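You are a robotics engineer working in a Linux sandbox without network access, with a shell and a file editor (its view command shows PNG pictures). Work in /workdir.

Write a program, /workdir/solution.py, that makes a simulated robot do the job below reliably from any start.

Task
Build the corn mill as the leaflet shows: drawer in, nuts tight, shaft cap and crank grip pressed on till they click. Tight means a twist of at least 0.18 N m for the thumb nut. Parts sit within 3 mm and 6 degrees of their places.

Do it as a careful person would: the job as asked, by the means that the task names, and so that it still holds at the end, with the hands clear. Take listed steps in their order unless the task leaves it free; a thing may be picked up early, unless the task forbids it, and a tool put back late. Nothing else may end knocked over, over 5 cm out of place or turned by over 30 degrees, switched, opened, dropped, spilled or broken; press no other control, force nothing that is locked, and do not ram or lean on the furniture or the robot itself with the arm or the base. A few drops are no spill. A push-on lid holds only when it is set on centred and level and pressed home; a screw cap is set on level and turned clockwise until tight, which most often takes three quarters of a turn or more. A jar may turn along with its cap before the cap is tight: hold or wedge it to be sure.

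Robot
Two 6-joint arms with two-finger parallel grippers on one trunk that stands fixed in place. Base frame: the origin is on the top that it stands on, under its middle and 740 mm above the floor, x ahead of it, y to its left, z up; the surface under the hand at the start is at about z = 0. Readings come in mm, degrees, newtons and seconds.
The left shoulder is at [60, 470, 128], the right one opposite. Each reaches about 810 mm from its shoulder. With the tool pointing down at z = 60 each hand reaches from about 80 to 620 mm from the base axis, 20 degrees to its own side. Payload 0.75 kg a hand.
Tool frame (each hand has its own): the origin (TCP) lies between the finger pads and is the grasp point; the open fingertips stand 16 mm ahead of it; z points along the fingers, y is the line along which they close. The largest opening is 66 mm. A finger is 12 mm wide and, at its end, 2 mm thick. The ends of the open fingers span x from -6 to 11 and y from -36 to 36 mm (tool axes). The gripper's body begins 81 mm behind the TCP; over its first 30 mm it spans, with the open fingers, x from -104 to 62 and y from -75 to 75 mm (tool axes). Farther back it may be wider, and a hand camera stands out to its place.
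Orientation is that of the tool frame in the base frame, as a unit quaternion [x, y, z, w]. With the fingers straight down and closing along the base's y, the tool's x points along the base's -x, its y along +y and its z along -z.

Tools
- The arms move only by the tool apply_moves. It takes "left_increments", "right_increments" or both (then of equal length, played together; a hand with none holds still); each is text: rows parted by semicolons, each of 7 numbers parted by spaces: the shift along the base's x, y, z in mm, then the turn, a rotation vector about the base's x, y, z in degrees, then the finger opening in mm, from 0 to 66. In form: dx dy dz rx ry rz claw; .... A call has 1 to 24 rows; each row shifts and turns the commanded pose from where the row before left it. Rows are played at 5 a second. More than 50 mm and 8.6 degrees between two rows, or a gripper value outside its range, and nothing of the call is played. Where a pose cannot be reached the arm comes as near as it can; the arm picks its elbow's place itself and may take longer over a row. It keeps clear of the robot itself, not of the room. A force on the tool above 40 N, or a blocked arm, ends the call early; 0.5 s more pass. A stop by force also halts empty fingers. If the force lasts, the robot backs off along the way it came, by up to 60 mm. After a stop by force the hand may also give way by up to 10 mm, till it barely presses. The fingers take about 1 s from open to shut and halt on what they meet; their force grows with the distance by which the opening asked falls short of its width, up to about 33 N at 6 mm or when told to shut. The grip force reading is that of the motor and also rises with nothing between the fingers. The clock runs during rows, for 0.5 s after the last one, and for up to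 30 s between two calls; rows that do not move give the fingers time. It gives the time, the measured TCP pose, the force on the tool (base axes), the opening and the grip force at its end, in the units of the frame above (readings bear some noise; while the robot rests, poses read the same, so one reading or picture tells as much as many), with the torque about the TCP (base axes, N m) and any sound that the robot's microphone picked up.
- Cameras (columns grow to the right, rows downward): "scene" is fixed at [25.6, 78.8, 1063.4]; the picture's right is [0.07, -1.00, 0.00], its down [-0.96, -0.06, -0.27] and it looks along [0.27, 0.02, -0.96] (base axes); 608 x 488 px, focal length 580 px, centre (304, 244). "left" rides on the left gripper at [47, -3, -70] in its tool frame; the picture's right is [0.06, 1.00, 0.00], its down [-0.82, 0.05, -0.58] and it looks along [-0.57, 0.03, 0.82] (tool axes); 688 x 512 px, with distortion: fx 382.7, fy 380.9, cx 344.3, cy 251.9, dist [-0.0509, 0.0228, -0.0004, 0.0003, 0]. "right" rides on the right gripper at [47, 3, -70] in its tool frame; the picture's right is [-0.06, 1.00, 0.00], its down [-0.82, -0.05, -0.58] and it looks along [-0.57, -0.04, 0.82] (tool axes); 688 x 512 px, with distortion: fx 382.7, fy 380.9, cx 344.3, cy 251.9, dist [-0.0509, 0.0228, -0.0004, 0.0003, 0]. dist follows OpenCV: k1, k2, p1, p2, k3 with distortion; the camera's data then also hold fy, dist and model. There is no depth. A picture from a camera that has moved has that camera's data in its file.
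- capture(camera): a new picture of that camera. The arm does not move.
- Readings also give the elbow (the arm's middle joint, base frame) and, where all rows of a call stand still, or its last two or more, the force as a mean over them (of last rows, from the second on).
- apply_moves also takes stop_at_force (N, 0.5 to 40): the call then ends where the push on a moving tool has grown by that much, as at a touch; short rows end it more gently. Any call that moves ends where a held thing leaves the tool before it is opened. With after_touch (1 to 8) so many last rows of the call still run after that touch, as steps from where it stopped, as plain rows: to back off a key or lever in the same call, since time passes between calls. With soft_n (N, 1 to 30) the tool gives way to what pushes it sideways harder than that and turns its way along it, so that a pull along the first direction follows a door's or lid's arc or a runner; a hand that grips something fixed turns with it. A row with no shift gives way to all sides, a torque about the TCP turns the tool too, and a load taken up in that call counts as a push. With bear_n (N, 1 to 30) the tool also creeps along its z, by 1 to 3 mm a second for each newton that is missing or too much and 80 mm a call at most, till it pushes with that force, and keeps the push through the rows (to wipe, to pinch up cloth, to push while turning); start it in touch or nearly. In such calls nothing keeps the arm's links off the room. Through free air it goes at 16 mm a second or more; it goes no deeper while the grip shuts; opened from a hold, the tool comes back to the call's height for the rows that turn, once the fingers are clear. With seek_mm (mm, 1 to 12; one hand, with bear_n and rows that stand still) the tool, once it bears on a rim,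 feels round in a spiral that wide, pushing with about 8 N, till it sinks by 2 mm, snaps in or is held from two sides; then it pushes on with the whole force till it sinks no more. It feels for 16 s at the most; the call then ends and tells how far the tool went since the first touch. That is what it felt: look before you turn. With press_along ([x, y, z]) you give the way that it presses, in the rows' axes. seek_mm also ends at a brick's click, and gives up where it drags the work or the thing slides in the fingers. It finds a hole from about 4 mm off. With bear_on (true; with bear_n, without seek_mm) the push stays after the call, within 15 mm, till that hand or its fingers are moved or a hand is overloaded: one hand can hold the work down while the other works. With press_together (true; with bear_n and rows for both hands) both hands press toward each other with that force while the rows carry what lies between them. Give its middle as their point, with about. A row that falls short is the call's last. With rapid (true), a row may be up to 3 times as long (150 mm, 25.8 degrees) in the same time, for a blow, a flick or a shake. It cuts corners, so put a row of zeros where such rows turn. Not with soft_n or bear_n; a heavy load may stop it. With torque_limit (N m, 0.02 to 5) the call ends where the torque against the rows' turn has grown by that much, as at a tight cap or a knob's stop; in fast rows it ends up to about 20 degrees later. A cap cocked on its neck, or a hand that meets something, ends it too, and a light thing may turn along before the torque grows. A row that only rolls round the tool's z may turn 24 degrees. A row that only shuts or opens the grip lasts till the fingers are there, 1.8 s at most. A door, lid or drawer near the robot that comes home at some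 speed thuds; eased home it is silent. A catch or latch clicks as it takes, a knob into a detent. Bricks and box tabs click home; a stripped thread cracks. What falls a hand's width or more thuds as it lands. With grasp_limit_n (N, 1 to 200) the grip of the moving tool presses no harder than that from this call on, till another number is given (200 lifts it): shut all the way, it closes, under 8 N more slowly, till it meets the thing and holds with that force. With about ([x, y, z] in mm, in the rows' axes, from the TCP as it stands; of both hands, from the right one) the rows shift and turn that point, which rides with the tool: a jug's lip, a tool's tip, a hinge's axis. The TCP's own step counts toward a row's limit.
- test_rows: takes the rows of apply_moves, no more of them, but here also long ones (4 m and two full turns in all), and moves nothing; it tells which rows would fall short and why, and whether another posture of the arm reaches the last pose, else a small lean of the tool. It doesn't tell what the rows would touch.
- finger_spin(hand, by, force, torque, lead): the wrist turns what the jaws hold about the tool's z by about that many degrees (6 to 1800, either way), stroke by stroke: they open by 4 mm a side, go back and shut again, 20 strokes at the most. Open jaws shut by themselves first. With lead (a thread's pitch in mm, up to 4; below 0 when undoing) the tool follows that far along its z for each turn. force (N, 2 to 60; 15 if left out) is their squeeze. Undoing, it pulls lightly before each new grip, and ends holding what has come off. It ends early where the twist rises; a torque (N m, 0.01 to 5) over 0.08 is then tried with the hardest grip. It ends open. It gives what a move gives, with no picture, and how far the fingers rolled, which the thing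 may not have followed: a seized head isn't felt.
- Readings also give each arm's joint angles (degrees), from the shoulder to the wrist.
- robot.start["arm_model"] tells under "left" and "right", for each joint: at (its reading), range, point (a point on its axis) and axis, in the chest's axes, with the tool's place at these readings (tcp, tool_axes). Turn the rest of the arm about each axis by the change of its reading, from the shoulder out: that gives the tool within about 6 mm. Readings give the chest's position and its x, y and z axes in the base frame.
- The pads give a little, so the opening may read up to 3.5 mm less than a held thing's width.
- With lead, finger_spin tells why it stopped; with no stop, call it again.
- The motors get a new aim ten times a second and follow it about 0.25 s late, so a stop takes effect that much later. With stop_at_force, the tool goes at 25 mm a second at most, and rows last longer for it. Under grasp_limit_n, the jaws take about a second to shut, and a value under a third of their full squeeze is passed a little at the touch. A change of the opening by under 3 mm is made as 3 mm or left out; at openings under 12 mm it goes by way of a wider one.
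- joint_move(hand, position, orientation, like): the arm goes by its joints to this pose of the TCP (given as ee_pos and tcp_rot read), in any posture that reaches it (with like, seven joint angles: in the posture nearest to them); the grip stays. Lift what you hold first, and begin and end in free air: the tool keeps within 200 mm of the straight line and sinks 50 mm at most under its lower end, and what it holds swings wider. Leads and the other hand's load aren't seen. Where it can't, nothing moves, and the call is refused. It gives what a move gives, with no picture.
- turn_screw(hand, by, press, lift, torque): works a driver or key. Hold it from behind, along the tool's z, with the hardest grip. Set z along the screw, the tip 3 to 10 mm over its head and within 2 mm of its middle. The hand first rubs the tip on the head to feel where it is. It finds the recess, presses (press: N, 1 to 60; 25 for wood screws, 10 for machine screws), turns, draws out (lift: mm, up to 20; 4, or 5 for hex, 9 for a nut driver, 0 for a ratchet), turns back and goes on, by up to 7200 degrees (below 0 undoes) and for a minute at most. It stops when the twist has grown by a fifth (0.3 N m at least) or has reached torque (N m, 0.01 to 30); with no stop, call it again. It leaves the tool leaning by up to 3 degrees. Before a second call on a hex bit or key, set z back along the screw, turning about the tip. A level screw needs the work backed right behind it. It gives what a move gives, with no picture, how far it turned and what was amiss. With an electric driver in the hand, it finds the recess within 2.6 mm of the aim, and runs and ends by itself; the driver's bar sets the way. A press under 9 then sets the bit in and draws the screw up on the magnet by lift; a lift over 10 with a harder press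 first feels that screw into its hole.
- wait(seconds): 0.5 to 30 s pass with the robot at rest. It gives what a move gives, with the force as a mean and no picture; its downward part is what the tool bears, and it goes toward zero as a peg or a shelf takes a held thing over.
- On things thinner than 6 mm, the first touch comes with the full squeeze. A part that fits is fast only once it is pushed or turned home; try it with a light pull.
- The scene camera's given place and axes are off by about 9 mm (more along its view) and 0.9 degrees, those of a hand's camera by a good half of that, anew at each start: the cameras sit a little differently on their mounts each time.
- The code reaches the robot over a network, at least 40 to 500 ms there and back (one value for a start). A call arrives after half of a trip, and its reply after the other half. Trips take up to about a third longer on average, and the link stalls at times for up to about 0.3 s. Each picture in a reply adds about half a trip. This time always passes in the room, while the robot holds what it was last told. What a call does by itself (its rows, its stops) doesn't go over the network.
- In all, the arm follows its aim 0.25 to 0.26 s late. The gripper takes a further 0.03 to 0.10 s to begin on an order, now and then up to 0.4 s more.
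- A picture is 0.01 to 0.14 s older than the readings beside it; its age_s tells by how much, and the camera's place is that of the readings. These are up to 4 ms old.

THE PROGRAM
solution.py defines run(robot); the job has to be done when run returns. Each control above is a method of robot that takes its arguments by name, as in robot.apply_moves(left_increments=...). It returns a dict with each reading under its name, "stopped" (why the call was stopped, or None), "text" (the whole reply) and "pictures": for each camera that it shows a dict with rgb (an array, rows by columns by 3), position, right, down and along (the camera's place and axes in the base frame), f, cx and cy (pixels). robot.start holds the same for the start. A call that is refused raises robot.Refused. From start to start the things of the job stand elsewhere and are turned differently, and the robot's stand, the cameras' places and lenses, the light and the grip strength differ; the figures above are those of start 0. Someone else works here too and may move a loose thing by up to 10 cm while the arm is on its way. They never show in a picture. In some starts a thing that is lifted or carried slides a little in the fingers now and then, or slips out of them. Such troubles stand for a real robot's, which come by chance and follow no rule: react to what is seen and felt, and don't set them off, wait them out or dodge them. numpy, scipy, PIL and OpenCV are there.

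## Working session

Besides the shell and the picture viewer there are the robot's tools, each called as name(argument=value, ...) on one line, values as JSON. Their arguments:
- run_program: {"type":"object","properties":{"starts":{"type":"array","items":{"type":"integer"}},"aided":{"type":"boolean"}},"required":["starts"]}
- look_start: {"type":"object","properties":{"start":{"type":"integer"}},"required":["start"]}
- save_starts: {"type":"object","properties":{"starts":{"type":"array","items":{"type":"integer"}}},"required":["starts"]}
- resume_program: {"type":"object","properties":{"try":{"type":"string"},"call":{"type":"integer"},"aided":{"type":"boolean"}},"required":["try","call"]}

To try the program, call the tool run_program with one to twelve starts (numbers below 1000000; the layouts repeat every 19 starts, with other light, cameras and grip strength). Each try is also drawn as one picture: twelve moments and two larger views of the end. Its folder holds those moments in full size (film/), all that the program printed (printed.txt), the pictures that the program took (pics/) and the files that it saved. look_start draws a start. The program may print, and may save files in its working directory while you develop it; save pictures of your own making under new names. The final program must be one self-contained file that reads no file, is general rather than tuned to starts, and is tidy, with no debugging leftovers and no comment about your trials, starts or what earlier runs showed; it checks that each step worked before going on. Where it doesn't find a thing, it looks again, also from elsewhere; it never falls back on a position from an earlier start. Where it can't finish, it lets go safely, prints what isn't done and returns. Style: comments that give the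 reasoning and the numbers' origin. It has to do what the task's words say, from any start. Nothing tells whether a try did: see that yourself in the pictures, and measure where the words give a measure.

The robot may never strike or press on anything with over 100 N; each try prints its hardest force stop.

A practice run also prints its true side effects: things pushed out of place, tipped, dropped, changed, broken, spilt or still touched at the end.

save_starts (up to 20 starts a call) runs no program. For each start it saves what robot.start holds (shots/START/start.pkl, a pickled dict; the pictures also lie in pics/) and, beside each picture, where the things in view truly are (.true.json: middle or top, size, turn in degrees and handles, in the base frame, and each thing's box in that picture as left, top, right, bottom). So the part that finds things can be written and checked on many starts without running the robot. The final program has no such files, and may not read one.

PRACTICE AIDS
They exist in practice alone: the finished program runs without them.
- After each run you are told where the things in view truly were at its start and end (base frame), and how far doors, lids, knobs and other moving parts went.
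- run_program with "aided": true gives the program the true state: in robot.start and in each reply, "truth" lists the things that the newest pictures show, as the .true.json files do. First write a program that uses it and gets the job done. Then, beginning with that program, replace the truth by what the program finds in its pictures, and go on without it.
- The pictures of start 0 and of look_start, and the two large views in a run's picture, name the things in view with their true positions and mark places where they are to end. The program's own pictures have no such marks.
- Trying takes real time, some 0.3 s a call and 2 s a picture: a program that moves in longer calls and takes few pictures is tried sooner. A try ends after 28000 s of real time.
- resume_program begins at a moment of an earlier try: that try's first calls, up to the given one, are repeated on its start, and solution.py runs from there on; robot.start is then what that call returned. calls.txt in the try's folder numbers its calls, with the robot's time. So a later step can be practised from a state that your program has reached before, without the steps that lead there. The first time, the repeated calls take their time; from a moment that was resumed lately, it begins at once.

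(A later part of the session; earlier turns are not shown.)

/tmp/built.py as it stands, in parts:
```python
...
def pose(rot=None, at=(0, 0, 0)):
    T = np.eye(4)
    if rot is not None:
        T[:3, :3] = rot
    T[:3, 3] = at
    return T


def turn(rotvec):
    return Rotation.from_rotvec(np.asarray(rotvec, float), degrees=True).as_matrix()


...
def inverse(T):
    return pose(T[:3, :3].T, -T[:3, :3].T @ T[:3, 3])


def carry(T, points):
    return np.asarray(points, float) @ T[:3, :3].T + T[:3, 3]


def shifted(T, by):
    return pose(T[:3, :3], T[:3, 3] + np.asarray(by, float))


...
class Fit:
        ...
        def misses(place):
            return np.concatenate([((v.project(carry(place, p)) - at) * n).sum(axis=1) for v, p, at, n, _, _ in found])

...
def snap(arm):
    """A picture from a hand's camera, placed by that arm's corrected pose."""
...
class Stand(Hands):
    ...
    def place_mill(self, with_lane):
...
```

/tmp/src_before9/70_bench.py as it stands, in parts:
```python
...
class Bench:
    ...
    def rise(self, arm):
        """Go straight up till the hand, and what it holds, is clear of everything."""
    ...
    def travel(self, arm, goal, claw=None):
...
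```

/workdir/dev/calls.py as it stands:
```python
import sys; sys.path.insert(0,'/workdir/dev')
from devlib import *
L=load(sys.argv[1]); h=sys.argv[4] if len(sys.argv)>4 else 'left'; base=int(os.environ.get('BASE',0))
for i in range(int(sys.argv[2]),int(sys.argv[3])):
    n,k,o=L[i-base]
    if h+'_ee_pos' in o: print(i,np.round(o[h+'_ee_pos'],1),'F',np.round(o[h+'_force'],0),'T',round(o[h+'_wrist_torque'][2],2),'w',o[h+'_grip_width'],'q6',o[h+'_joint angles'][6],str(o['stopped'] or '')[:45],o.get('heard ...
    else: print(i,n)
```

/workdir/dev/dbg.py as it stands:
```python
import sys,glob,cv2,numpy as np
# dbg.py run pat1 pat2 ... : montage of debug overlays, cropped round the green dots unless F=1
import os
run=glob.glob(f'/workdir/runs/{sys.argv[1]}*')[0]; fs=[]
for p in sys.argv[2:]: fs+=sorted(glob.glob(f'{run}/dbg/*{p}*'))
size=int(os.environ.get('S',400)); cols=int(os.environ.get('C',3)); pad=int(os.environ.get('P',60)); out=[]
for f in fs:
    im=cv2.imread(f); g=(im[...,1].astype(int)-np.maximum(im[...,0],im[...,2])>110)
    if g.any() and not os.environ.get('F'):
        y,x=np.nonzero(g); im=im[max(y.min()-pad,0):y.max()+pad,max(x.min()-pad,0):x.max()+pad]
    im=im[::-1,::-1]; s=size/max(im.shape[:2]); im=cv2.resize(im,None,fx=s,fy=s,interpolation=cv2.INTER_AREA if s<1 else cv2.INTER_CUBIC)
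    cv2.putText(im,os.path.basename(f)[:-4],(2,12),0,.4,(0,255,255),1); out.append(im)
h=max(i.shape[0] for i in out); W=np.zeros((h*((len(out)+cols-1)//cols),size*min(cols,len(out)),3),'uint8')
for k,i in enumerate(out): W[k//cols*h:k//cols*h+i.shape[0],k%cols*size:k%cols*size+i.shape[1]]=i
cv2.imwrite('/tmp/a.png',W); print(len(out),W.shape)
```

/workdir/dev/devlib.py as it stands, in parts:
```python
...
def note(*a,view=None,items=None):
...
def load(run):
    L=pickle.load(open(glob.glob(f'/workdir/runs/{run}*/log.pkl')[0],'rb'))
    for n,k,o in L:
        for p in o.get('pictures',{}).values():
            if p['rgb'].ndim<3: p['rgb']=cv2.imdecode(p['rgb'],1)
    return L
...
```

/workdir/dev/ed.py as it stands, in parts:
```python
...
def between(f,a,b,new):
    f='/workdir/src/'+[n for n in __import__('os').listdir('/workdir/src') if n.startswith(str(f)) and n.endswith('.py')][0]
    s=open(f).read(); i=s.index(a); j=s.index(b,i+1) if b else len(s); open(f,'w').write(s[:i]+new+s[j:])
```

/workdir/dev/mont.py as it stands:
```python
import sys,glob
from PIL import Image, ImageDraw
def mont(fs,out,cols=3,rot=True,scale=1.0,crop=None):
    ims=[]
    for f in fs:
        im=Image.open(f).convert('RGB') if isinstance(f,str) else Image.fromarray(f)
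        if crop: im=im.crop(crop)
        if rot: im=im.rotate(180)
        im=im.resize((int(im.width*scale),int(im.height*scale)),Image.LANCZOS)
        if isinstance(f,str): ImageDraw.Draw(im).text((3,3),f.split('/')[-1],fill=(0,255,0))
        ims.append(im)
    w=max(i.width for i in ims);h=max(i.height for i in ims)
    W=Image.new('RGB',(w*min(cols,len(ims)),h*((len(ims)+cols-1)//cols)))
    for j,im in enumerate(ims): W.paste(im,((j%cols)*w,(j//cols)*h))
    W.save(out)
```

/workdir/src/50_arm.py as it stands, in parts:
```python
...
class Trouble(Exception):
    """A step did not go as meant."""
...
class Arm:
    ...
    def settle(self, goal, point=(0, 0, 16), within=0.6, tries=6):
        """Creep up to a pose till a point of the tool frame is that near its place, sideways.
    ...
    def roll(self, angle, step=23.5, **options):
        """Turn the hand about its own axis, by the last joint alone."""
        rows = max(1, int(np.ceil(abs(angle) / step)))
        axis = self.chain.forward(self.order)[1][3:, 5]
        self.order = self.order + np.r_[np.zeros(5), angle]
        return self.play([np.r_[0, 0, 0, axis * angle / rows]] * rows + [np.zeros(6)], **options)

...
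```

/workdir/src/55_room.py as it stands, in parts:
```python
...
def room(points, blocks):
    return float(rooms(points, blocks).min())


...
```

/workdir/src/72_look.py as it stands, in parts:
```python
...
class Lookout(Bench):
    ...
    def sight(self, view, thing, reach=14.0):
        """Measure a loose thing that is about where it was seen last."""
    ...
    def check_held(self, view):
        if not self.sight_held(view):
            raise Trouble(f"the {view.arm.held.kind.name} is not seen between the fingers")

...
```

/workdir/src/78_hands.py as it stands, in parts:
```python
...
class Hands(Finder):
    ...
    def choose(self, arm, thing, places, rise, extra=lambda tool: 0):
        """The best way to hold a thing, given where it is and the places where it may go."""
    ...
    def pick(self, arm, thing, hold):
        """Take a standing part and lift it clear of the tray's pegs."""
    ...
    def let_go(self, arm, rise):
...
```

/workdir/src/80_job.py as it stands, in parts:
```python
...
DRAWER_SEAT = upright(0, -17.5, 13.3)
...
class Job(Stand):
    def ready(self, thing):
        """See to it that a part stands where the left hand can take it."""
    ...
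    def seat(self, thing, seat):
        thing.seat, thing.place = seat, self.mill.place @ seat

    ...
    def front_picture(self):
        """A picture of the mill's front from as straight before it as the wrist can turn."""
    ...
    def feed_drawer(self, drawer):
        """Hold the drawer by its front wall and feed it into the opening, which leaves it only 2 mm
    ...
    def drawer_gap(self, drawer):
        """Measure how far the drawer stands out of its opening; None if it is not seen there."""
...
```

```bash
cd /workdir && cat > /tmp/fr.py <<'E'
import sys; sys.path.insert(0,'/workdir/dev')
from devlib import *
import glob
for d in sorted(glob.glob('/workdir/runs/03[012]*')):
    try: L=load(os.path.basename(d))
    except Exception as e: continue
    t=[o['left_wrist_torque'][2] for n,k,o in L if 'torque_limit' in k and not o['stopped']]
    free=[o['left_wrist_torque'][2] for n,k,o in L if 'left_increments' in k and o['left_grip_width']>60]
    if t: print(os.path.basename(d),len(t),'stroke T mean %.3f sd %.3f max %.2f'%(np.mean(t),np.std(t),max(t)),' free |T| 90%% %.2f'%np.percentile(np.abs(free),90))
E
python3 /tmp/fr.py; sed -n 1,400p runs/032_start78/notes.txt | sed -n '/STEP 1 /,/STEP 2 /p' | cut -c1-170 | head -70
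```

```text
030_start63 12 stroke T mean 0.078 sd 0.026 max 0.13  free |T| 90% 0.07
030_start64 12 stroke T mean 0.071 sd 0.025 max 0.10  free |T| 90% 0.06
030_start65 12 stroke T mean 0.075 sd 0.021 max 0.12  free |T| 90% 0.06
030_start66 13 stroke T mean 0.057 sd 0.024 max 0.11  free |T| 90% 0.05
030_start67 12 stroke T mean 0.069 sd 0.021 max 0.11  free |T| 90% 0.07
030_start68 12 stroke T mean 0.064 sd 0.018 max 0.09  free |T| 90% 0.06
030_start70 12 stroke T mean 0.058 sd 0.020 max 0.09  free |T| 90% 0.06
030_start71 12 stroke T mean 0.061 sd 0.026 max 0.11  free |T| 90% 0.06
030_start72 13 stroke T mean 0.014 sd 0.026 max 0.06  free |T| 90% 0.09
031_start65 12 stroke T mean 0.068 sd 0.027 max 0.13  free |T| 90% 0.06
031_start67 12 stroke T mean 0.054 sd 0.032 max 0.11  free |T| 90% 0.05
031_start69 12 stroke T mean 0.033 sd 0.021 max 0.06  free |T| 90% 0.06
031_start72 12 stroke T mean 0.017 sd 0.035 max 0.07  free |T| 90% 0.09
032_start73 26 stroke T mean 0.057 sd 0.021 max 0.09  free |T| 90% 0.05
032_start74 26 stroke T mean 0.050 sd 0.017 max 0.08  free |T| 90% 0.06
032_start75 26 stroke T mean 0.043 sd 0.021 max 0.09  free |T| 90% 0.05
032_start76 26 stroke T mean 0.057 sd 0.024 max 0.11  free |T| 90% 0.05
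032_start77 26 stroke T mean 0.050 sd 0.034 max 0.17  free |T| 90% 0.06
032_start78 26 stroke T mean 0.057 sd 0.027 max 0.12  free |T| 90% 0.06
49 ## STEP 1 put the drawer in
49 stand [348.7 131.8] [268.7 163.8]
52 mill 0.82 114 [0.7 0.6 0.1 -0.1 -0.1 0.0]
61 pull False 87.98 -1.76 [-5.4 -0.4 7.8] [18.7 -18.4 -11.5] 7.60
62 pull False 76.03 1.90 [-9.4 -2.4 8.4] [19.8 -16.3 -9.5] 7.60
63 pull False 61.12 2.60 [-12.6 -5.2 8.8] [18.2 -16.0 -10.0] 7.80
64 pull False 44.26 3.87 [-15.6 -7.3 9.3] [20.1 -13.2 -9.8] 7.60
65 pull False 27.66 4.68 [-15.8 -8.4 9.1] [17.5 -14.1 -11.5] 7.80
66 pull False 7.17 5.42 [-16.2 -8.2 10.0] [18.2 -13.0 -8.6] 7.60
73 turned 0.00
73 mill 0.96 308 [0.2 -1.0 0.3 -0.0 0.1 1.1]
73 stand [267.5 161.0]
75 mill 0.89 318 [0.0 1.0 -0.4 -0.0 -0.0 0.0]
78 sight drawer 0.60 165 [1.6 -0.7 -0.0 -0.1 0.0 -0.5] 0.91
88 held drawer 0.70 117 4.40 [1.0 -1.2 1.0 2.4 0.9 0.2]
94 feed (7, -6, 1) [2.5 -5.5 2.1 -0.4 -0.6 -0.9] [-1.3 -10.4 -3.6]
95 feed (7, 3, 1) [-2.8 -4.9 -2.7 -0.1 0.6 -0.6] [-4.0 8.2 -2.4]
96 feed (12, 3, 0.6) [0.9 -9.5 1.0 -0.8 0.1 -1.4] [-3.5 -0.7 3.8]
97 feed (18, 2, 0.3) [3.1 -15.4 1.4 -1.1 -0.4 -1.4] [-5.6 -4.1 1.8]
98 feed (28, 0, 0) [3.1 -25.4 0.0 -1.9 -0.4 -1.6] [-10.3 -6.4 1.9]
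99 feed (22, -2, 0) [4.5 -18.7 3.4 -1.4 -0.9 -1.4] [-7.8 -13.4 -3.8]
102 swing [3.4 -0.6 1.7]
103 feed 45 [2.1 -32.5 1.2 -1.7 -0.4 -3.2] [-16.4 -3.0 4.0]
104 feed 65 [3.2 -38.8 -1.3 -2.3 -0.1 -3.7] [-19.0 -0.5 1.6]
105 feed 84 [4.3 -38.4 -1.7 -2.1 -0.2 -3.8] [-18.8 0.7 1.8]
111 push [-8.0 4.5 21.4]
114 mill 0.86 223 [49.0 10.2 -0.1 -0.0 -0.0 -3.7]
114 drawer gap 0.50 0.27 0.00
114 TROUBLE the drawer is not seen in its opening
116 mill 0.86 306 [0.6 0.2 0.2 0.0 -0.1 -0.0]
116 drawer gap 2.00 0.19 0.00
120 still spring []
120 still burr shaft []
120 still ring burr []
120 still hopper []
120 still pillar []
120 still pillar []
120 still bridge [33.3]
120 still thumb nut []
120 still thumb nut []
120 still collar []
120 still crank []
120 still crank grip []
120 still shaft cap []
120 detect drawer False [0, 427, 425, 0] [0, 427, 425, 0] [-4, 180, 131, 0]
124 detect drawer True [-20, 421, 424, 0] [-20, 421, 424, 0] [-21, 407, 416, 0]
129 detect drawer True [8, 182, 129, 1] [0, 427, 425, 0] [0, 427, 425, 0]
129 stand [317.2 172.0]
131 mill 0.83 296 [-0.1 -0.4 -0.2 0.0 0.0 -0.1]
133 sight drawer 0.63 170 [0.4 -0.7 -0.0 0.3 -0.1 -0.0] 0.80
144 held drawer 0.59 97 4.40 [0.7 -0.6 1.2 1.4 0.4 -0.1]
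148 feed (7, -6, 1) [-2.2 -0.9 -2.7 -0.3 0.6 -0.1] [-2.6 8.7 -2.4]
149 feed (7, 3, 1) [-3.9 -0.8 -2.7 -0.2 0.9 0.1] [-0.9 3.0 -3.7]
150 feed (12, 3, 0.6) [0.3 -2.8 0.7 -0.5 0.3 0.4] [1.3 -8.5 -3.4]
151 feed (18, 2, 0.3) [0.1 -2.7 1.2 -0.4 0.2 0.5] [1.5 -8.8 -3.8]
152 feed (28, 0, 0) [0.5 -2.0 0.2 -0.5 0.3 -0.1] [-0.9 -0.6 3.6]
153 feed (22, -2, 0) [1.6 0.8 2.3 -0.3 0.1 -0.2] [3.7 -9.0 -4.4]
156 swing [2.5 -0.1 2.1]
157 feed 45 [-1.7 -2.0 -1.1 -0.5 0.4 -0.5] [-3.2 7.5 -2.2]
158 feed 65 [-1.1 -1.1 -1.7 -0.6 0.3 -0.5] [-2.7 7.5 -2.0]
159 feed 84 [0.0 -3.7 -1.9 -0.4 0.3 -0.8] [-4.0 6.7 -0.2]
174 push [-9.3 9.5 2.8]
178 mill 0.90 284 [0.0 0.4 -0.1 0.0 -0.1 -0.1]
178 drawer gap -0.50 0.71 1.00
178 == STATE 1 put the drawer in 178 t 333.00
178 ## STEP 2 place the body
```

```bash
cd /workdir && cat > /tmp/feed.py <<'E'
import glob,re
for f in sorted(glob.glob('/workdir/runs/0[23]*/notes.txt')):
    out=[];cur=[]
    for l in open(f):
        m=re.match(r'\d+ feed (\(.*?\)|\d+) \[(\S+) (\S+) (\S+)',l)
        if m:
            if m.group(1)=='(7, -6, 1)' and cur: out.append(cur);cur=[]
            cur.append(m.group(3))
        m=re.match(r'\d+ swing \[(\S+) (\S+)',l)
        if m: cur.append('sw%.1f'%(float(m.group(1))-float(m.group(2))))
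        if cur and re.match(r'\d+ (drawer gap|TROUBLE)',l): cur.append(l.split(' ',1)[1].strip()[:30]); out.append(cur); cur=[]
    for c in out: print(f.split('/')[3],' '.join(c))
E
python3 /tmp/feed.py | tail -75; ls runs/032_start78/dbg | head -30
```

```text
025_start37 -1.2 -2.0 1.0 0.7 2.1 2.7 sw2.2 -3.1 -3.6 -2.3 drawer gap -0.18 0.56 47
025_start38 -2.0 -1.2 -0.6 -1.6 0.1 -0.1 sw3.7 -3.6 -3.0 -3.0 drawer gap -0.28 0.48 41
025_start40 0.6 -0.1 -1.2 -0.6 -0.4 0.9 sw3.4 -0.3 -0.8 -2.3 drawer gap 6.79 0.44 47
025_start41 -0.9 0.6 -1.8 -2.9 -1.2 1.3 sw3.5 -0.9 -0.8 -1.1 drawer gap -1.52 0.66 54
025_start42 -0.8 -0.9 1.4 1.5 1.8 3.8 sw3.3 -0.6 -1.2 -1.2 drawer gap 36.72 0.67 110
025_start43 -5.7 -5.2 -2.3 -2.7 -3.3 -2.3 sw2.8 -5.6 -6.3 -5.0 drawer gap -0.25 0.61 51
025_start44 -1.1 -0.9 -3.3 -1.8 -1.5 -0.9 sw4.2 -1.9 -2.2 -3.3 drawer gap 5.78 0.48 50
026_start56 -1.2 0.0 1.3 1.7 1.9 3.2 sw3.0 -1.4 -1.6 -2.0 drawer gap 3.50 0.63 0.80
026_start58 -0.8 1.3 2.3 1.2 -1.6 2.9 sw2.8 -0.6 -0.5 -1.3 drawer gap 0.50 0.54 0.98
026_start60 -0.3 1.4 1.3 -0.2 -0.5 2.7 sw3.1 -2.1 -1.5 -1.7 drawer gap -1.00 0.55 0.86
028_start49 -1.4 -0.7 0.4 0.3 0.7 2.4 sw3.4 -1.1 -2.9 -3.8 drawer gap -0.50 0.59 1.00
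028_start50 -2.4 -0.9 0.7 0.2 0.3 1.8 sw2.3 -2.8 -1.2 -2.0 drawer gap -0.50 0.67 1.00
028_start51 0.2 0.9 -2.8 -2.6 -2.3 -0.4 sw3.4 -1.7 -0.8 -0.3 drawer gap -0.50 0.59 1.00
028_start52 -0.8 2.8 1.1 -0.4 -1.3 3.5 sw2.9 -1.4 -2.2 -2.1 drawer gap 1.50 0.62 0.82
028_start53 -0.3 1.4 0.7 -0.6 2.2 3.8 sw2.0 -1.1 -1.1 -0.7 drawer gap 1.50 0.65 0.94
028_start54 -1.7 -2.3 0.2 -0.3 -1.4 0.6 sw2.4 -2.9 -2.6 -2.8 drawer gap 0.00 0.58 0.86
030_start63 -0.9 -1.6 -3.5 -4.1 -1.4 -0.3 sw3.2 -1.8 -2.9 -3.2 drawer gap -1.00 0.70 1.00
030_start64 -0.4 -0.4 0.4 -0.8 -0.1 2.9 sw2.8 -1.3 -2.0 -2.3 drawer gap 0.00 0.58 0.98
030_start65 -0.9 -1.2 -1.0 -2.1 -0.4 1.3 sw3.3 -2.7 -1.9 -1.8 drawer gap -0.50 0.58 0.98
030_start66 -2.0 -1.8 -1.1 -1.5 -0.3 0.8 sw3.1 -3.1 -1.9 -2.7 drawer gap 0.00 0.63 0.98
030_start67 0.7 0.5 -2.2 -1.3 -0.2 2.0 sw3.1 -0.8 -0.3 0.0 drawer gap 0.00 0.55 0.98
030_start68 -0.6 -0.5 0.8 0.9 -0.2 3.1 sw3.8 -1.8 -1.9 -1.3 drawer gap -0.50 0.70 1.00
030_start70 -0.4 1.2 -1.3 -3.1 -1.6 1.5 sw3.6 -0.9 -1.5 -0.5 drawer gap -0.50 0.68 1.00
030_start71 -0.3 3.6 1.8 -2.6 0.1 3.3 sw2.6 -0.2 -0.6 -0.6 drawer gap 1.50 0.56 0.73
030_start72 -1.8 2.7 1.4 -1.3 -0.8 3.7 sw3.0 -2.0 -1.4 -1.1 drawer gap 2.00 0.63 1.00
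031_start65 -0.6 -0.6 0.7 0.0 1.5 3.5 sw3.3 -1.7 -1.8 -1.3 drawer gap -0.50 0.55 0.90
031_start67 2.9 -0.3 -3.3 -7.3 -3.2 1.6 sw3.3 -3.0 -3.7 -3.7 drawer gap 0.00 0.65 1.00
031_start69 -2.9 -3.1 -1.1 -0.8 -0.7 0.7 sw2.8 -3.2 -3.4 -4.0 drawer gap 0.00 0.51 1.00
031_start72 -2.8 -0.3 -0.8 -2.1 -4.0 -0.5 sw2.6 -4.1 -3.4 -3.2 drawer gap 2.00 0.62 0.80
032_start73 -0.5 -1.0 0.8 -0.2 1.5 2.2 sw1.9 -1.9 -1.9 -1.9 drawer gap 0.00 0.55 0.88
032_start74 -1.2 -1.6 -3.7 -2.2 -1.8 1.4 sw3.8 -2.0 -3.5 -3.1 drawer gap 0.00 0.57 0.90
032_start75 -4.5 -3.6 -1.0 -1.9 0.1 0.2 sw2.7 -5.1 -4.6 -4.3 drawer gap 0.00 0.58 1.00
032_start76 -1.0 -1.8 -0.7 -1.3 -0.8 0.4 sw2.8 -2.7 -2.7 -2.5 drawer gap 0.00 0.71 0.94
032_start77 -1.8 -0.4 0.1 -1.0 -0.6 2.0 sw2.8 -1.1 -1.8 -2.1 drawer gap 2.00 0.56 0.90
032_start78 -5.5 -4.9 -9.5 -15.4 -25.4 -18.7 sw4.0 -32.5 -38.8 -38.4 drawer gap 0.50 0.27 0.00
032_start78 -0.9 -0.8 -2.8 -2.7 -2.0 0.8 sw2.6 -2.0 -1.1 -3.7 drawer gap -0.50 0.71 1.00
0003_000_spot_mill.jpg
0005_001_spot_mill.jpg
0007_002_spot_mill.jpg
0009_003_mill.jpg
0011_004_mill.jpg
0013_005_mill.jpg
0016_006_mill.jpg
0018_007_mill.jpg
0020_008_mill.jpg
0023_009_mill.jpg
0052_010_mill.jpg
0073_011_mill.jpg
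0075_012_mill.jpg
0078_013_sight_drawer.jpg
0088_014_held_drawer.jpg
0114_015_mill.jpg
0114_016_drawer_gap.jpg
0116_017_mill.jpg
0116_018_drawer_gap.jpg
0120_019_detect_drawer.jpg
0124_020_detect_drawer.jpg
0129_021_detect_drawer.jpg
0131_022_mill.jpg
0133_023_sight_drawer.jpg
0144_024_held_drawer.jpg
0178_025_mill.jpg
0178_026_drawer_gap.jpg
0180_027_mill.jpg
0200_028_mill.jpg
0203_029_sight_spring.jpg
```

```bash
cd /workdir && S=700 C=2 F=1 python3 dev/dbg.py 032_start78 0088 0144 0114_015 0133; python3 dev/calls.py 032_start78 84 112 | cut -c1-150;  python3 dev/calls.py 032_start78 140 160 | cut -c1-150
```

```text
4 (1042, 1400, 3)
84 [381.4 446.8  65.9] F [ 3.  1. -9.] T -0.03 w 4.4 q6 -83.7  
85 [385.3 446.8 257.4] F [-2.  0. -7.] T -0.04 w 4.4 q6 -83.4  
86 [ 70.  120.7 252.3] F [ 0.  8. -6.] T 0.05 w 4.4 q6 16.1  
87 [ 66.  125.4 103.6] F [ 1. -1.  3.] T 0.04 w 4.4 q6 9.8  
88 capture
89 [ 71.3 122.4  67.8] F [-0. -1.  3.] T 0.02 w 4.4 q6 11.0  
90 [ 72.9 125.3  69.4] F [  1. -12.  -3.] T 0.07 w 4.4 q6 10.9  
91 [ 73.9 125.4  65.4] F [0. 5. 1.] T 0.04 w 4.4 q6 10.7  
92 [ 73.8 125.   67. ] F [ 0. -3. -7.] T -0.02 w 4.4 q6 11.1  
93 [ 74.3 124.2  67.6] F [-0. -2. -8.] T 0.08 w 4.4 q6 10.8  
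94 [ 84.2 125.   70.7] F [ -1. -10.  -4.] T -0.04 w 4.4 q6 7.6  
95 [ 85.4 121.7  75. ] F [-4.  8. -2.] T 0.02 w 4.4 q6 8.6  
96 [ 88.  124.1  71.5] F [-4. -1.  4.] T -0.04 w 4.4 q6 8.6  
97 [ 89.7 126.2  65.3] F [-6. -4.  2.] T 0.08 w 4.4 q6 9.5  
98 [ 91.4 131.7  56.8] F [-10.  -6.   2.] T 0.24 w 4.4 q6 9.8  
99 [ 91.4 132.4  57.7] F [ -8. -13.  -4.] T 0.15 w 4.4 q6 10.7  
100 [ 91.3 132.4  58.1] F [ -7. -10.  -4.] T -0.19 w 4.4 q6 12.6  
101 [ 90.6 133.4  57.8] F [-10. -13.  -4.] T 0.29 w 4.4 q6 8.6  
102 [ 90.8 133.3  57.9] F [ -8. -13.  -4.] T 0.1 w 4.4 q6 10.3  
103 [100.6 138.3  55.9] F [-16.  -3.   4.] T 0.04 w 4.4 q6 6.7  
104 [114.8 140.9  53.8] F [-19.  -0.   2.] T 0.19 w 4.8 q6 2.9  
105 [133.9 144.6  53.3] F [-19.   1.   2.] T 0.16 w 4.8 q6 -0.4  
106 [135.7 144.6  53. ] F [ 0.  2. -3.] T -0.03 w 4.4 q6 -1.0  
107 [134.8 144.3  53.1] F [ 1. -2. -2.] T 0.0 w 16.4 q6 -0.9  
108 [135.1 142.1 105.1] F [ 1. -2. -6.] T -0.01 w 16.4 q6 -0.6  
109 [120.1 124.4  49.3] F [-3.  7. 15.] T -0.09 w 0.0 q6 97.3  
110 [121.1 121.7  48.3] F [-8. 12. 19.] T -0.02 w 0.0 q6 95.4  
111 [122.  121.3  48.2] F [-8.  4. 21.] T 0.04 w 0.0 q6 94.7  
140 [135.7 138.9 124.6] F [ 1. -2. -8.] T 0.03 w 4.4 q6 3.0  
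141 [136.2 138.9 147.4] F [-1. -2. -7.] T -0.01 w 4.4 q6 3.4  
142 [116.6 143.9 148. ] F [  2. -11.  -1.] T -0.04 w 4.4 q6 0.0  
143 [114.3 148.9  97.8] F [ 2. -0.  4.] T -0.06 w 4.4 q6 -1.4  
144 capture
145 [117.2 148.2  69.4] F [ 1. -1.  4.] T 0.04 w 4.4 q6 -2.4  
146 [120.4 149.   68.2] F [-2.  6. -0.] T 0.12 w 4.4 q6 -3.3  
147 [121.5 148.9  69.9] F [ 1. -5. -6.] T 0.07 w 4.4 q6 -2.8  
148 [135.5 152.6  66.7] F [-3.  9. -2.] T 0.0 w 4.4 q6 -5.7  
149 [136.5 146.4  75.7] F [-1.  3. -4.] T -0.01 w 4.4 q6 -4.6  
150 [141.4 147.7  71.6] F [ 1. -8. -3.] T 0.18 w 4.6 q6 -3.6  
151 [148.7 152.5  65.4] F [ 2. -9. -4.] T 0.15 w 4.6 q6 -3.3  
152 [161.  159.3  56.9] F [-1. -1.  4.] T 0.13 w 4.4 q6 -4.5  
153 [157.5 159.8  56.8] F [ 4. -9. -4.] T -0.04 w 4.4 q6 -3.8  
154 [156.7 159.2  56.8] F [  5. -12.  -3.] T -0.1 w 4.4 q6 -0.5  
155 [156.  160.6  56.9] F [ 2. -7. -5.] T 0.34 w 4.4 q6 -5.9  
156 [155.8 160.3  57.3] F [ 2. -9. -4.] T -0.05 w 4.4 q6 -4.1  
157 [177.2 166.8  53.6] F [-3.  8. -2.] T -0.05 w 4.4 q6 -8.1  
158 [197.9 169.9  53.1] F [-3.  8. -2.] T -0.05 w 4.4 q6 -11.8  
159 [214.2 171.8  52.8] F [-4.  7. -0.] T 0.05 w 4.4 q6 -14.6  
```

View /tmp/a.png

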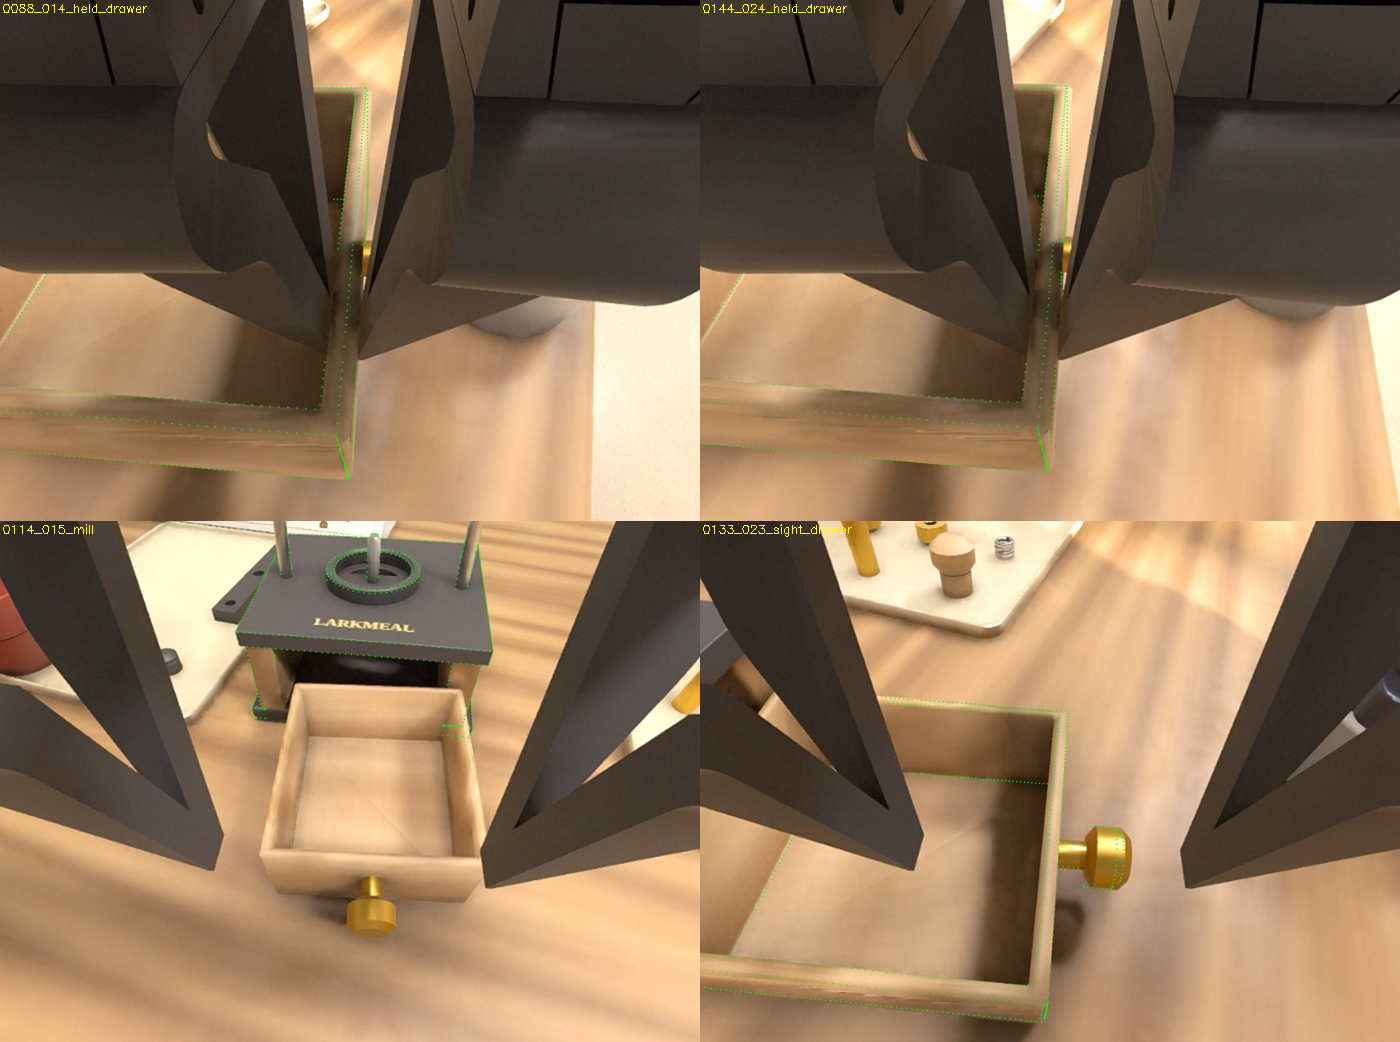

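```bash
cd /workdir && cat > /tmp/e2.py <<'E'
import sys; sys.path.insert(0,'/workdir/dev')
from ed import *
between(80,"    def feed_drawer(self, drawer):","    def drawer_gap(self, drawer):",'''    def feed_drawer(self, drawer):
        """Hold the drawer by its front wall and feed it into the opening, which leaves it only 2 mm
        all round, out of the camera's sight. So it goes in askew, an upper corner first, with 6 to
        8 mm of room. That corner is then borne against the opening's, where it stays while the
        drawer is set straight. The deck stops the inner finger when 34 mm are still to go."""
        arm = self.left

        def inside(depth, out=-2.0, askew=0.0):
            aside = np.interp(out, (-6, -3, 1.5), (-8, -3, 1.5))
            corner = pose(turn([0, 0, 6 * askew]) @ turn([-10 * askew, 0, 0]), (53.3 + aside, depth - 65, 66 + out))
            return self.mill.place @ corner @ pose(at=(-51, -70.5, -49))

        def feed(stage, pace):
            # Friction alone holds the hand back by 7 mm at most.
            goal = inside(*stage) @ inverse(arm.hold)
            arm.go(goal, pace, learn=False)
            note("feed", stage, gap(inverse(self.mill.place) @ arm.tool @ arm.hold, inverse(self.mill.place) @ inside(*stage)), arm.force)
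            if (goal - arm.tool)[:3, 3] @ self.mill.place[:3, 1] > 11:
                raise Trouble("the drawer has run against the rim of its opening")

        self.ready(drawer)
        self.place_mill(True)
        self.front_picture()
        hold, _ = self.choose(arm, drawer, [inside(-14, -6, 1)], 40)
        self.pick(arm, drawer, hold)
        self.travel(arm, shifted(inside(-16, -6, 1), 30 * UP) @ inverse(arm.hold))
        self.check_held(snap(arm))
        arm.go(inside(-12, -6, 1) @ inverse(arm.hold), 15)
        arm.settle(inside(-8, -6, 1) @ inverse(arm.hold), carry(arm.hold, (51, 70, 49)), 0.9, 5)
        try:
            for stage in ((7, -6, 1), (7, 3, 1), (12, 3, 0.6), (18, 2, 0.3), (28, 0, 0), (22, -2, 0)):
                feed(stage, 8)
            # If it is in, the opening's sides keep the wrist from swinging it, and that joint lags.
            lags = []
            for angle in (4, -8, 4):
                arm.roll(angle, 2)
                lags.append(arm.order[5] - arm.q[5])
            note("swing", np.array(lags))
            if lags[0] - lags[1] < 1.2:
                raise Trouble("the drawer has not found its opening")
            for depth in (45, 65, 84):
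                feed((depth, -2.5), 12)
        except Trouble:
            # It has to be out from under the deck before the hand may rise.
            if arm.held is not None:
                arm.misses.append(inside(-14, -6, 1) @ hold)
                arm.go(inside(-25, -3) @ inverse(arm.hold), 10, learn=False)
            raise
        self.let_go(arm, 50)
        self.seat(drawer, shifted(DRAWER_SEAT, (0, -36, 0)))

''')
E
python3 /tmp/e2.py && grep -n "def drawer_gap" src/80_job.py && cat dev/ed.py && cat src/70_bench.py src/72_look.py
```

```text
109:    def drawer_gap(self, drawer):
def sub(f,a,b):
    f='/workdir/src/'+[n for n in __import__('os').listdir('/workdir/src') if n.startswith(str(f)) and n.endswith('.py')][0]
    s=open(f).read(); assert s.count(a)==1,(f,s.count(a),a); open(f,'w').write(s.replace(a,b))
def between(f,a,b,new):
    f='/workdir/src/'+[n for n in __import__('os').listdir('/workdir/src') if n.startswith(str(f)) and n.endswith('.py')][0]
    s=open(f).read(); i=s.index(a); j=s.index(b,i+1) if b else len(s); open(f,'w').write(s[:i]+new+s[j:])


# ------------------------------------------------------------------------------- getting about

def drawn_back(tool, rise):
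    """A pose `rise` higher, to which the fingers slide along their pads."""
    along = UP - tool[:3, 1] * tool[2, 1]
    return shifted(tool, along * rise / along[2])


def raised(arm, tool, height):
    """That pose at no less than this height, drawn in or out as far as the arm's reach demands."""
    if height <= tool[2, 3]:
        return tool
    inward = unit((arm.shoulder - tool[:3, 3]) * (1, 1, 0))
    for back in (0, 10, 20, 30, 45, 60, -20, -40, -70):
        up = shifted(tool, (height - tool[2, 3]) * UP + back * inward)
        if arm.joints_for(up) is not None:
            return up
    raise Trouble(f"the {arm.hand} hand cannot rise to {height:.0f} mm")


class Bench:
    """The two arms and all that stands between them."""

    def __init__(self, robot):
        self.robot = robot
        self.arms = self.left, self.right = Arm(robot, "left"), Arm(robot, "right")
        self.mill = Thing(MILL)
        self.trays = [Thing(TRAY), Thing(TRAY)]    # right, left
        self.parts, self.pegs = [Thing(kind) for kind in KIT], []

    def blocks(self, *without):
        """All that is in the way, but for some things and what the hands hold."""
        rows = [MAST] + [[(*arm.shoulder[:2], 0, 0, 0, 105, 40), (*arm.shoulder[:2], 0, 0, 0, 70, 170)] for arm in self.arms]
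        tray = self.trays[1].place
        if tray is not None:
            # The leaflet stands just behind the drawer's tray and leans back.
            back = heading(wrap(yaw_of(tray), 180))
            rows.append([(*(tray[:3, 3] + (212 + 0.25 * z) * back)[:2], bearing(back), 50, 230, 0, z + 60) for z in range(0, 300, 60)])
        without += (self.left.held, self.right.held)
        return np.vstack(rows + [t.blocks() for t in [self.mill] + self.trays + self.pegs + self.parts if t not in without])

    def floor(self, points):
        """The height of what things stand on there."""
        trays = np.vstack([np.zeros((0, 7))] + [t.blocks() for t in self.trays if t.place is not None])
        return TRAY_FLOOR * (table_room(points, trays) < -3)

    @staticmethod
    def clear(arm, tool, width, blocks, load=None):
        """How much room a hand at this pose would have; far below 0 if it is out of reach."""
        q = arm.joints_for(tool, 597.0)
        if q is None:
            return -999.0
        points = carry(tool, hand_skin(round(width)) if load is None else np.vstack([hand_skin(round(width)), load]))
        near = blocks[np.hypot(*(blocks[:, :2] - tool[:2, 3]).T) < 190 + blocks[:, 3:6].sum(axis=1)]
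        return min(room(points, near), arm_room(arm, q, blocks))

    def route(self, arm, goal, width):
        """Poses that lead up, over and down to the goal, as low and straight as leaves a finger's
        width of room. Where there is not that much, the roomiest way is taken."""
        start, blocks = arm.tool, self.blocks()
        load = None if arm.held is None else carry(arm.hold, skin(arm.held.kind))

        def room_along(stops, least):
            space = 12.0
            for ends in zip(stops, stops[1:]):
                a, b = (arm.q if T is start else arm.joints_for(T, 601.0) for T in ends)
                if a is None or b is None:
                    return -999.0
                count = 3 + int(max(np.linalg.norm(gap(*ends)[:3]) / 20, abs(a[5] - b[5]) / 14))
                for T in arm.between(a + arm.errors[:6], b + arm.errors[:6], np.linspace(0, 1, count)[1:-1]):
                    lowest = min(carry(T, p)[:, 2].min() for p in (hand_skin(round(width)), load) if p is not None)
                    space = min(space, lowest, self.clear(arm, T, width, blocks, load))
                    if space <= least:
                        return space
            return space

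        best = (1.0, None)
        for swerve in (0, -110, 110, 220):
            for height in np.arange(min(start[2, 3], goal[2, 3]), 400, 16):
                try:
                    stops = [raised(arm, T, height) for T in (start, goal)]
                except Trouble:
                    continue
                if swerve:
                    ends = [arm.q if T is start else arm.joints_for(T, 601.0) for T in stops]
                    if any(q is None for q in ends):
                        continue
                    middle = arm.between(*(q + arm.errors[:6] for q in ends), [0.5])[0]
                    stops.insert(1, shifted(middle, swerve * unit((middle[:3, 3] - arm.shoulder) * (1, 1, 0))))
                space = room_along(stops, best[0])
                if space > best[0]:
                    best = (space, stops)
                if space >= 12:
                    return stops
        return best[1]

    def rise(self, arm):
        """Go straight up till the hand, and what it holds, is clear of everything."""
        blocks = self.blocks()
        load = None if arm.held is None else carry(arm.hold, skin(arm.held.kind))
        stops = [T for T in (shifted(arm.tool, z * UP) for z in range(0, 170, 6)) if arm.joints_for(T, 597.0) is not None]
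        free = next((T for T in stops if self.clear(arm, T, arm.width, blocks, load) > 3), None)
        if free is not None and free[2, 3] > arm.tool[2, 3] + 1:
            arm.go(shifted(free, 4 * UP), 20, learn=False)

    def travel(self, arm, goal, claw=None):
        self.rise(arm)
        stops = None if arm.joints_for(goal, 601.0) is None else self.route(arm, goal, max(arm.width, claw or 0))
        if stops is None:
            raise Trouble(f"the {arm.hand} hand has no free way to {np.round(goal[:3, 3])}")
        pace = 45 if arm.held is None else 32
        if np.abs(gap(stops[0], arm.tool)).max() > 4:
            arm.go(stops[0], pace)
        for stop in stops[1:]:
            if np.abs(gap(stop, goal)).max() > 4:
                arm.go(stop, pace, claw=claw)
        arm.go(goal, pace, claw=claw)

    def clear_for(self, arm):
        """Take the other hand out of this one's way, to its own side."""
        other = self.right if arm is self.left else self.left
        side = np.sign(other.shoulder[1])
        if other.tool[1, 3] * side < 310 or other.tool[2, 3] < 190:
            self.travel(other, pointing((250, 350 * side, 270), -30 * side))


# ---------------------------------------------------------------------------------------- looking

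def doubt_at(place, pivot, along, about):
    """The covariance of a pose that may be off along and about the axes of `pivot`."""
    M = lever(place[:3, 3] - pivot[:3, 3]) @ np.kron(np.eye(2), pivot[:3, :3])
    return M @ np.diag(np.r_[along, about] ** 2.0) @ M.T


def levelled(place, z=None):
    return upright(*place[:2, 3], place[2, 3] if z is None else z, yaw_of(place))


def moved_on_top(guess, found, kind):
    """The guess, shifted and turned on its level top as the found pose is."""
    spin = 0 if kind.round and abs(guess[2, 2]) > 0.9 else gap(found, guess)[5]
    return pose(turn(spin * UP) @ guess[:3, :3], (*found[:2, 3], guess[2, 3]))


def colour_share(view, kind, place):
    pixels = view.pixels_of(kind.shape, place)
    return view.read(view.coloured(LOOKS[kind][0]), pixels).mean() if len(pixels) else 0.0


class Lookout(Bench):
    """Measures things that are about where they are expected."""

    def __init__(self, robot):
        super().__init__(robot)
        self.survey = Survey(self.arms)
        self.mark = None    # the mill as a landmark; None while it may have moved

    def view_of(self, arm, point, side=0.0, drop=200.0):
        """A pose, `drop` above a point, from which the hand's camera shows it just below the
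        fingertips, or farther up between them where the arm cannot get that near."""
        out, blocks = bearing(point - arm.shoulder) + side, self.blocks()
        for back in (0, 20, 40, 70, 100, 140, -40, -80):
            for lean in (0, 12, 24):
                tool = pointing(point + drop * UP - (0.43 * drop + back + 3.5 * lean) * heading(out), out, lean)
                if arm.joints_for(tool) is not None and self.clear(arm, tool, 66, blocks) > 15:
                    return tool
        return None

    def look_at(self, arm, point, side=0.0, drop=200.0):
        """A picture of a point, or None if the hand cannot get to see it from that side."""
        tool = self.view_of(arm, point, side, drop)
        if tool is None:
            return None
        self.clear_for(arm)
        self.rise(arm)
        if self.route(arm, tool, 66) is None:
            return None
        self.travel(arm, tool, 66 if arm.held is None else None)
        return snap(arm)

    def screens(self, view, *without):
        """The shapes that may hide something in this picture."""
        held = view.arm.held
        things = [t for t in [self.mill] + self.parts if (t.fitted or t is self.mill) and t.place is not None and t not in without]
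        shapes = [t.seen_as() for t in things if np.linalg.norm((t.at - view.eye)[:2]) < 400]
        return shapes + ([] if held is None or held in without else [held.kind.shape.at(view.tool @ view.arm.hold)])

    def put_mill(self, place):
        for part in self.parts:
            if part.seat is not None:
                part.place = place @ part.seat
        self.mill.place = place

    def lose_mill(self):
        self.mill.rest = self.mill.place
        self.mill.lose(max([ROD_TOP] + [part.blocks()[:, 6].max() for part in self.parts if part.fitted]))

    def mill_shapes(self):
        """The body, and its deck alone, each with the parts on it as things that merely hide."""
        fitted = [part.kind.shape.at(part.seat, 0.0) for part in self.parts if part.fitted]
        return Shape([BODY] + fitted), Shape([DECK_SHAPE] + fitted)

    def sight_mill(self, view, loose=False):
        """Measure the mill's body in a picture, which also teaches the arm its reading errors.
        Tell whether it was there, or None if the picture could not show enough of it."""
        guess, (body, deck) = self.mill.place if self.mark is None else self.mark.place, self.mill_shapes()
        behind = self.screens(view, self.mill, *(part for part in self.parts if part.fitted))
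        if len(view.outline(body, guess, behind, 4.0)[0]) < 45:
            return None
        still = 4 * self.survey.unsure(view.arm, guess[:3, 3])
        nudge = still + np.diag([1.5, 1.5, 0.5, 0.2, 0.2, 1.0]) ** 2
        found = Fit(guess) if loose else fit([view], body, guess, nudge, behind, (8, 5, 3, 2))
        if found.share < 0.78:
            other = lock_on(view, body, deck, guess, nudge + np.diag([30, 30, 0, 0, 0, 10]) ** 2, 45, behind)
            if other.share > found.share + 0.08 and other.count > found.count:
                found = other
        note("mill", found.share, found.count, gap(found.place, guess), view=view, items=[(body, found.place, behind)])
        # From over its middle only two parallel edges show, too little to tell of a new place.
        off, plain = gap(found.place, guess), found.count > 75
        if found.share < 0.55 or found.count < 25 or not plain and off @ np.linalg.solve(nudge, off) > 12:
            return False
        if self.mark is None or plain and off @ np.linalg.solve(still, off) > 20:
            self.mark = Mark(levelled(found.place, 0.0))
        self.survey.add(view, self.mark, found)
        # The picture moves with the arm's corrected pose. The mill is then taken just as this
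        # picture shows it, which leaves the arm's play out of the moves that follow.
        self.put_mill(view.arm.tool @ inverse(view.tool) @ found.place)
        view.tool, view.place = view.arm.tool, view.arm.tool @ view.arm.mount
        return True

    def checked(self, view):
        """That picture, after the mill has been measured anew in it, if it shows."""
        if self.sight_mill(view) is False:
            self.lose_mill()
            raise Trouble("the mill is not where it was")
        return view

    def mill_picture(self, arm):
        return self.checked(snap(arm))

    def study_mill(self, arm, sides, loose=False):
        """Measure the mill from several sides; tell in how many pictures it was found."""
        seen = 0
        for side in sides:
            view = self.look_at(arm, self.mill.at + 60 * UP, side, 215)
            seen += view is not None and bool(self.sight_mill(view, loose and not seen))
        return seen

    def sight(self, view, thing, reach=14.0):
        """Measure a loose thing that is about where it was seen last."""
        guess, shape = thing.place, thing.kind.shape
        beside = [t for t in self.parts if t.place is not None and not t.fitted and t not in (thing, view.arm.held)]
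        behind = self.screens(view, thing) + [t.seen_as() for t in beside if np.linalg.norm(t.at - thing.at) < 110]
        start = slide(view, shape, guess, reach, behind, (0,) if thing.kind.round and thing.upright else (-6, 0, 6))[0]
        doubt = self.survey.unsure(view.arm, guess[:3, 3]) + np.diag([reach, reach, 0.5, 0.3, 0.3, 6.0]) ** 2
        found = fit([view], shape, guess, doubt, behind, (6, 4, 3, 2), start, size_doubt=0.01)
        colour = colour_share(view, thing.kind, found.place)
        note("sight " + thing.kind.name, found.share, found.count, gap(found.place, guess), colour, view=view, items=[(shape, found.place, behind)])
        # White on cream, or wood on wood, shows few edges; the right colour then makes up for some.
        if found.share < 0.42 - 0.12 * (colour > 0.6) or found.count < 12:
            return False
        thing.place = moved_on_top(guess, found.place, thing.kind)
        thing.place[2, 3] = found.place[2, 3]
        return True

    def sight_held(self, view):
        """Measure how the held thing lies between the fingers; tell whether it was seen there."""
        arm = view.arm
        shape, guess = arm.held.kind.shape, view.tool @ arm.hold
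        pads, behind = view.tool @ pose(at=(3, 0, 10)), self.screens(view, arm.held)
        doubt = doubt_at(guess, pads, (1.5, 0.7, 1.0), (1.0, 1.5, 1.0))
        found = fit([view], shape, guess, doubt, behind, (8, 5, 3, 2, 2), size_doubt=0.01)
        doubt = doubt_at(guess, pads, (5.0, 1.5, 6.0), (3.0, 12.0, 3.0))
        for tip, swung in [(0, 0), (4, 0), (-4, 0)] + [(0, way * angle) for angle in (6, 13, 21, 30) for way in (-1, 1)]:
            if found.share > 0.6:
                break
            # It may have slid or swung in the grip.
            start = nudged(guess, np.r_[0, 0, 0, pads[:3, :2] @ (tip, swung)], pads[:3, 3])
            other = fit([view], shape, guess, doubt, behind, (8, 5, 3, 2, 2), slide(view, shape, start, 12, behind)[0], size_doubt=0.01)
            # Swung out of sight, a few edges would make a large share; so more of them must be met.
            if other.share > found.share + 0.12 and other.count > found.count:
                found = other
        note("held " + arm.held.kind.name, found.share, found.count, arm.width, gap(inverse(view.tool) @ found.place, arm.hold), view=view, items=[(shape, found.place, behind)])
        if found.share > 0.35:
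            arm.hold = inverse(view.tool) @ found.place
        return found.share > 0.35

    def check_held(self, view):
        if not self.sight_held(view):
            raise Trouble(f"the {view.arm.held.kind.name} is not seen between the fingers")

    def sight_fitted(self, view, thing):
        """The best fit of a part on its pin, at its seat or stuck above it."""
        guess, behind, shape = thing.place, self.screens(view, thing), thing.kind.shape
        doubt = np.diag([1.0, 1.0, 6.0, 2.0, 2.0, 3.0]) ** 2
        tries = [fit([view], shape, guess, doubt, behind, (5, 3, 2), shifted(guess, z * UP), size_doubt=0.01) for z in (0, 4, 8, 13, 19, 26)]
        found = max(tries, key=lambda f: f.share - 0.008 * abs(f.place[2, 3] - guess[2, 3]))
        note("fitted " + thing.kind.name, found.share, found.count, gap(found.place, guess), view=view, items=[(shape, found.place, behind)])
        return found

    def best_of(self, view, thing, places):
        """Which of some places a picture agrees with best for a thing, and how well."""
        behind, scores = self.screens(view, thing), []
        for place in places:
            points, runs, weights = view.outline(thing.kind.shape, place, behind, 3.0)
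            scores.append(view.agreement(carry(place, points), runs @ place[:3, :3].T, weights, 0.8) * (len(points) > 20))
        return int(np.argmax(scores)), max(scores)
```

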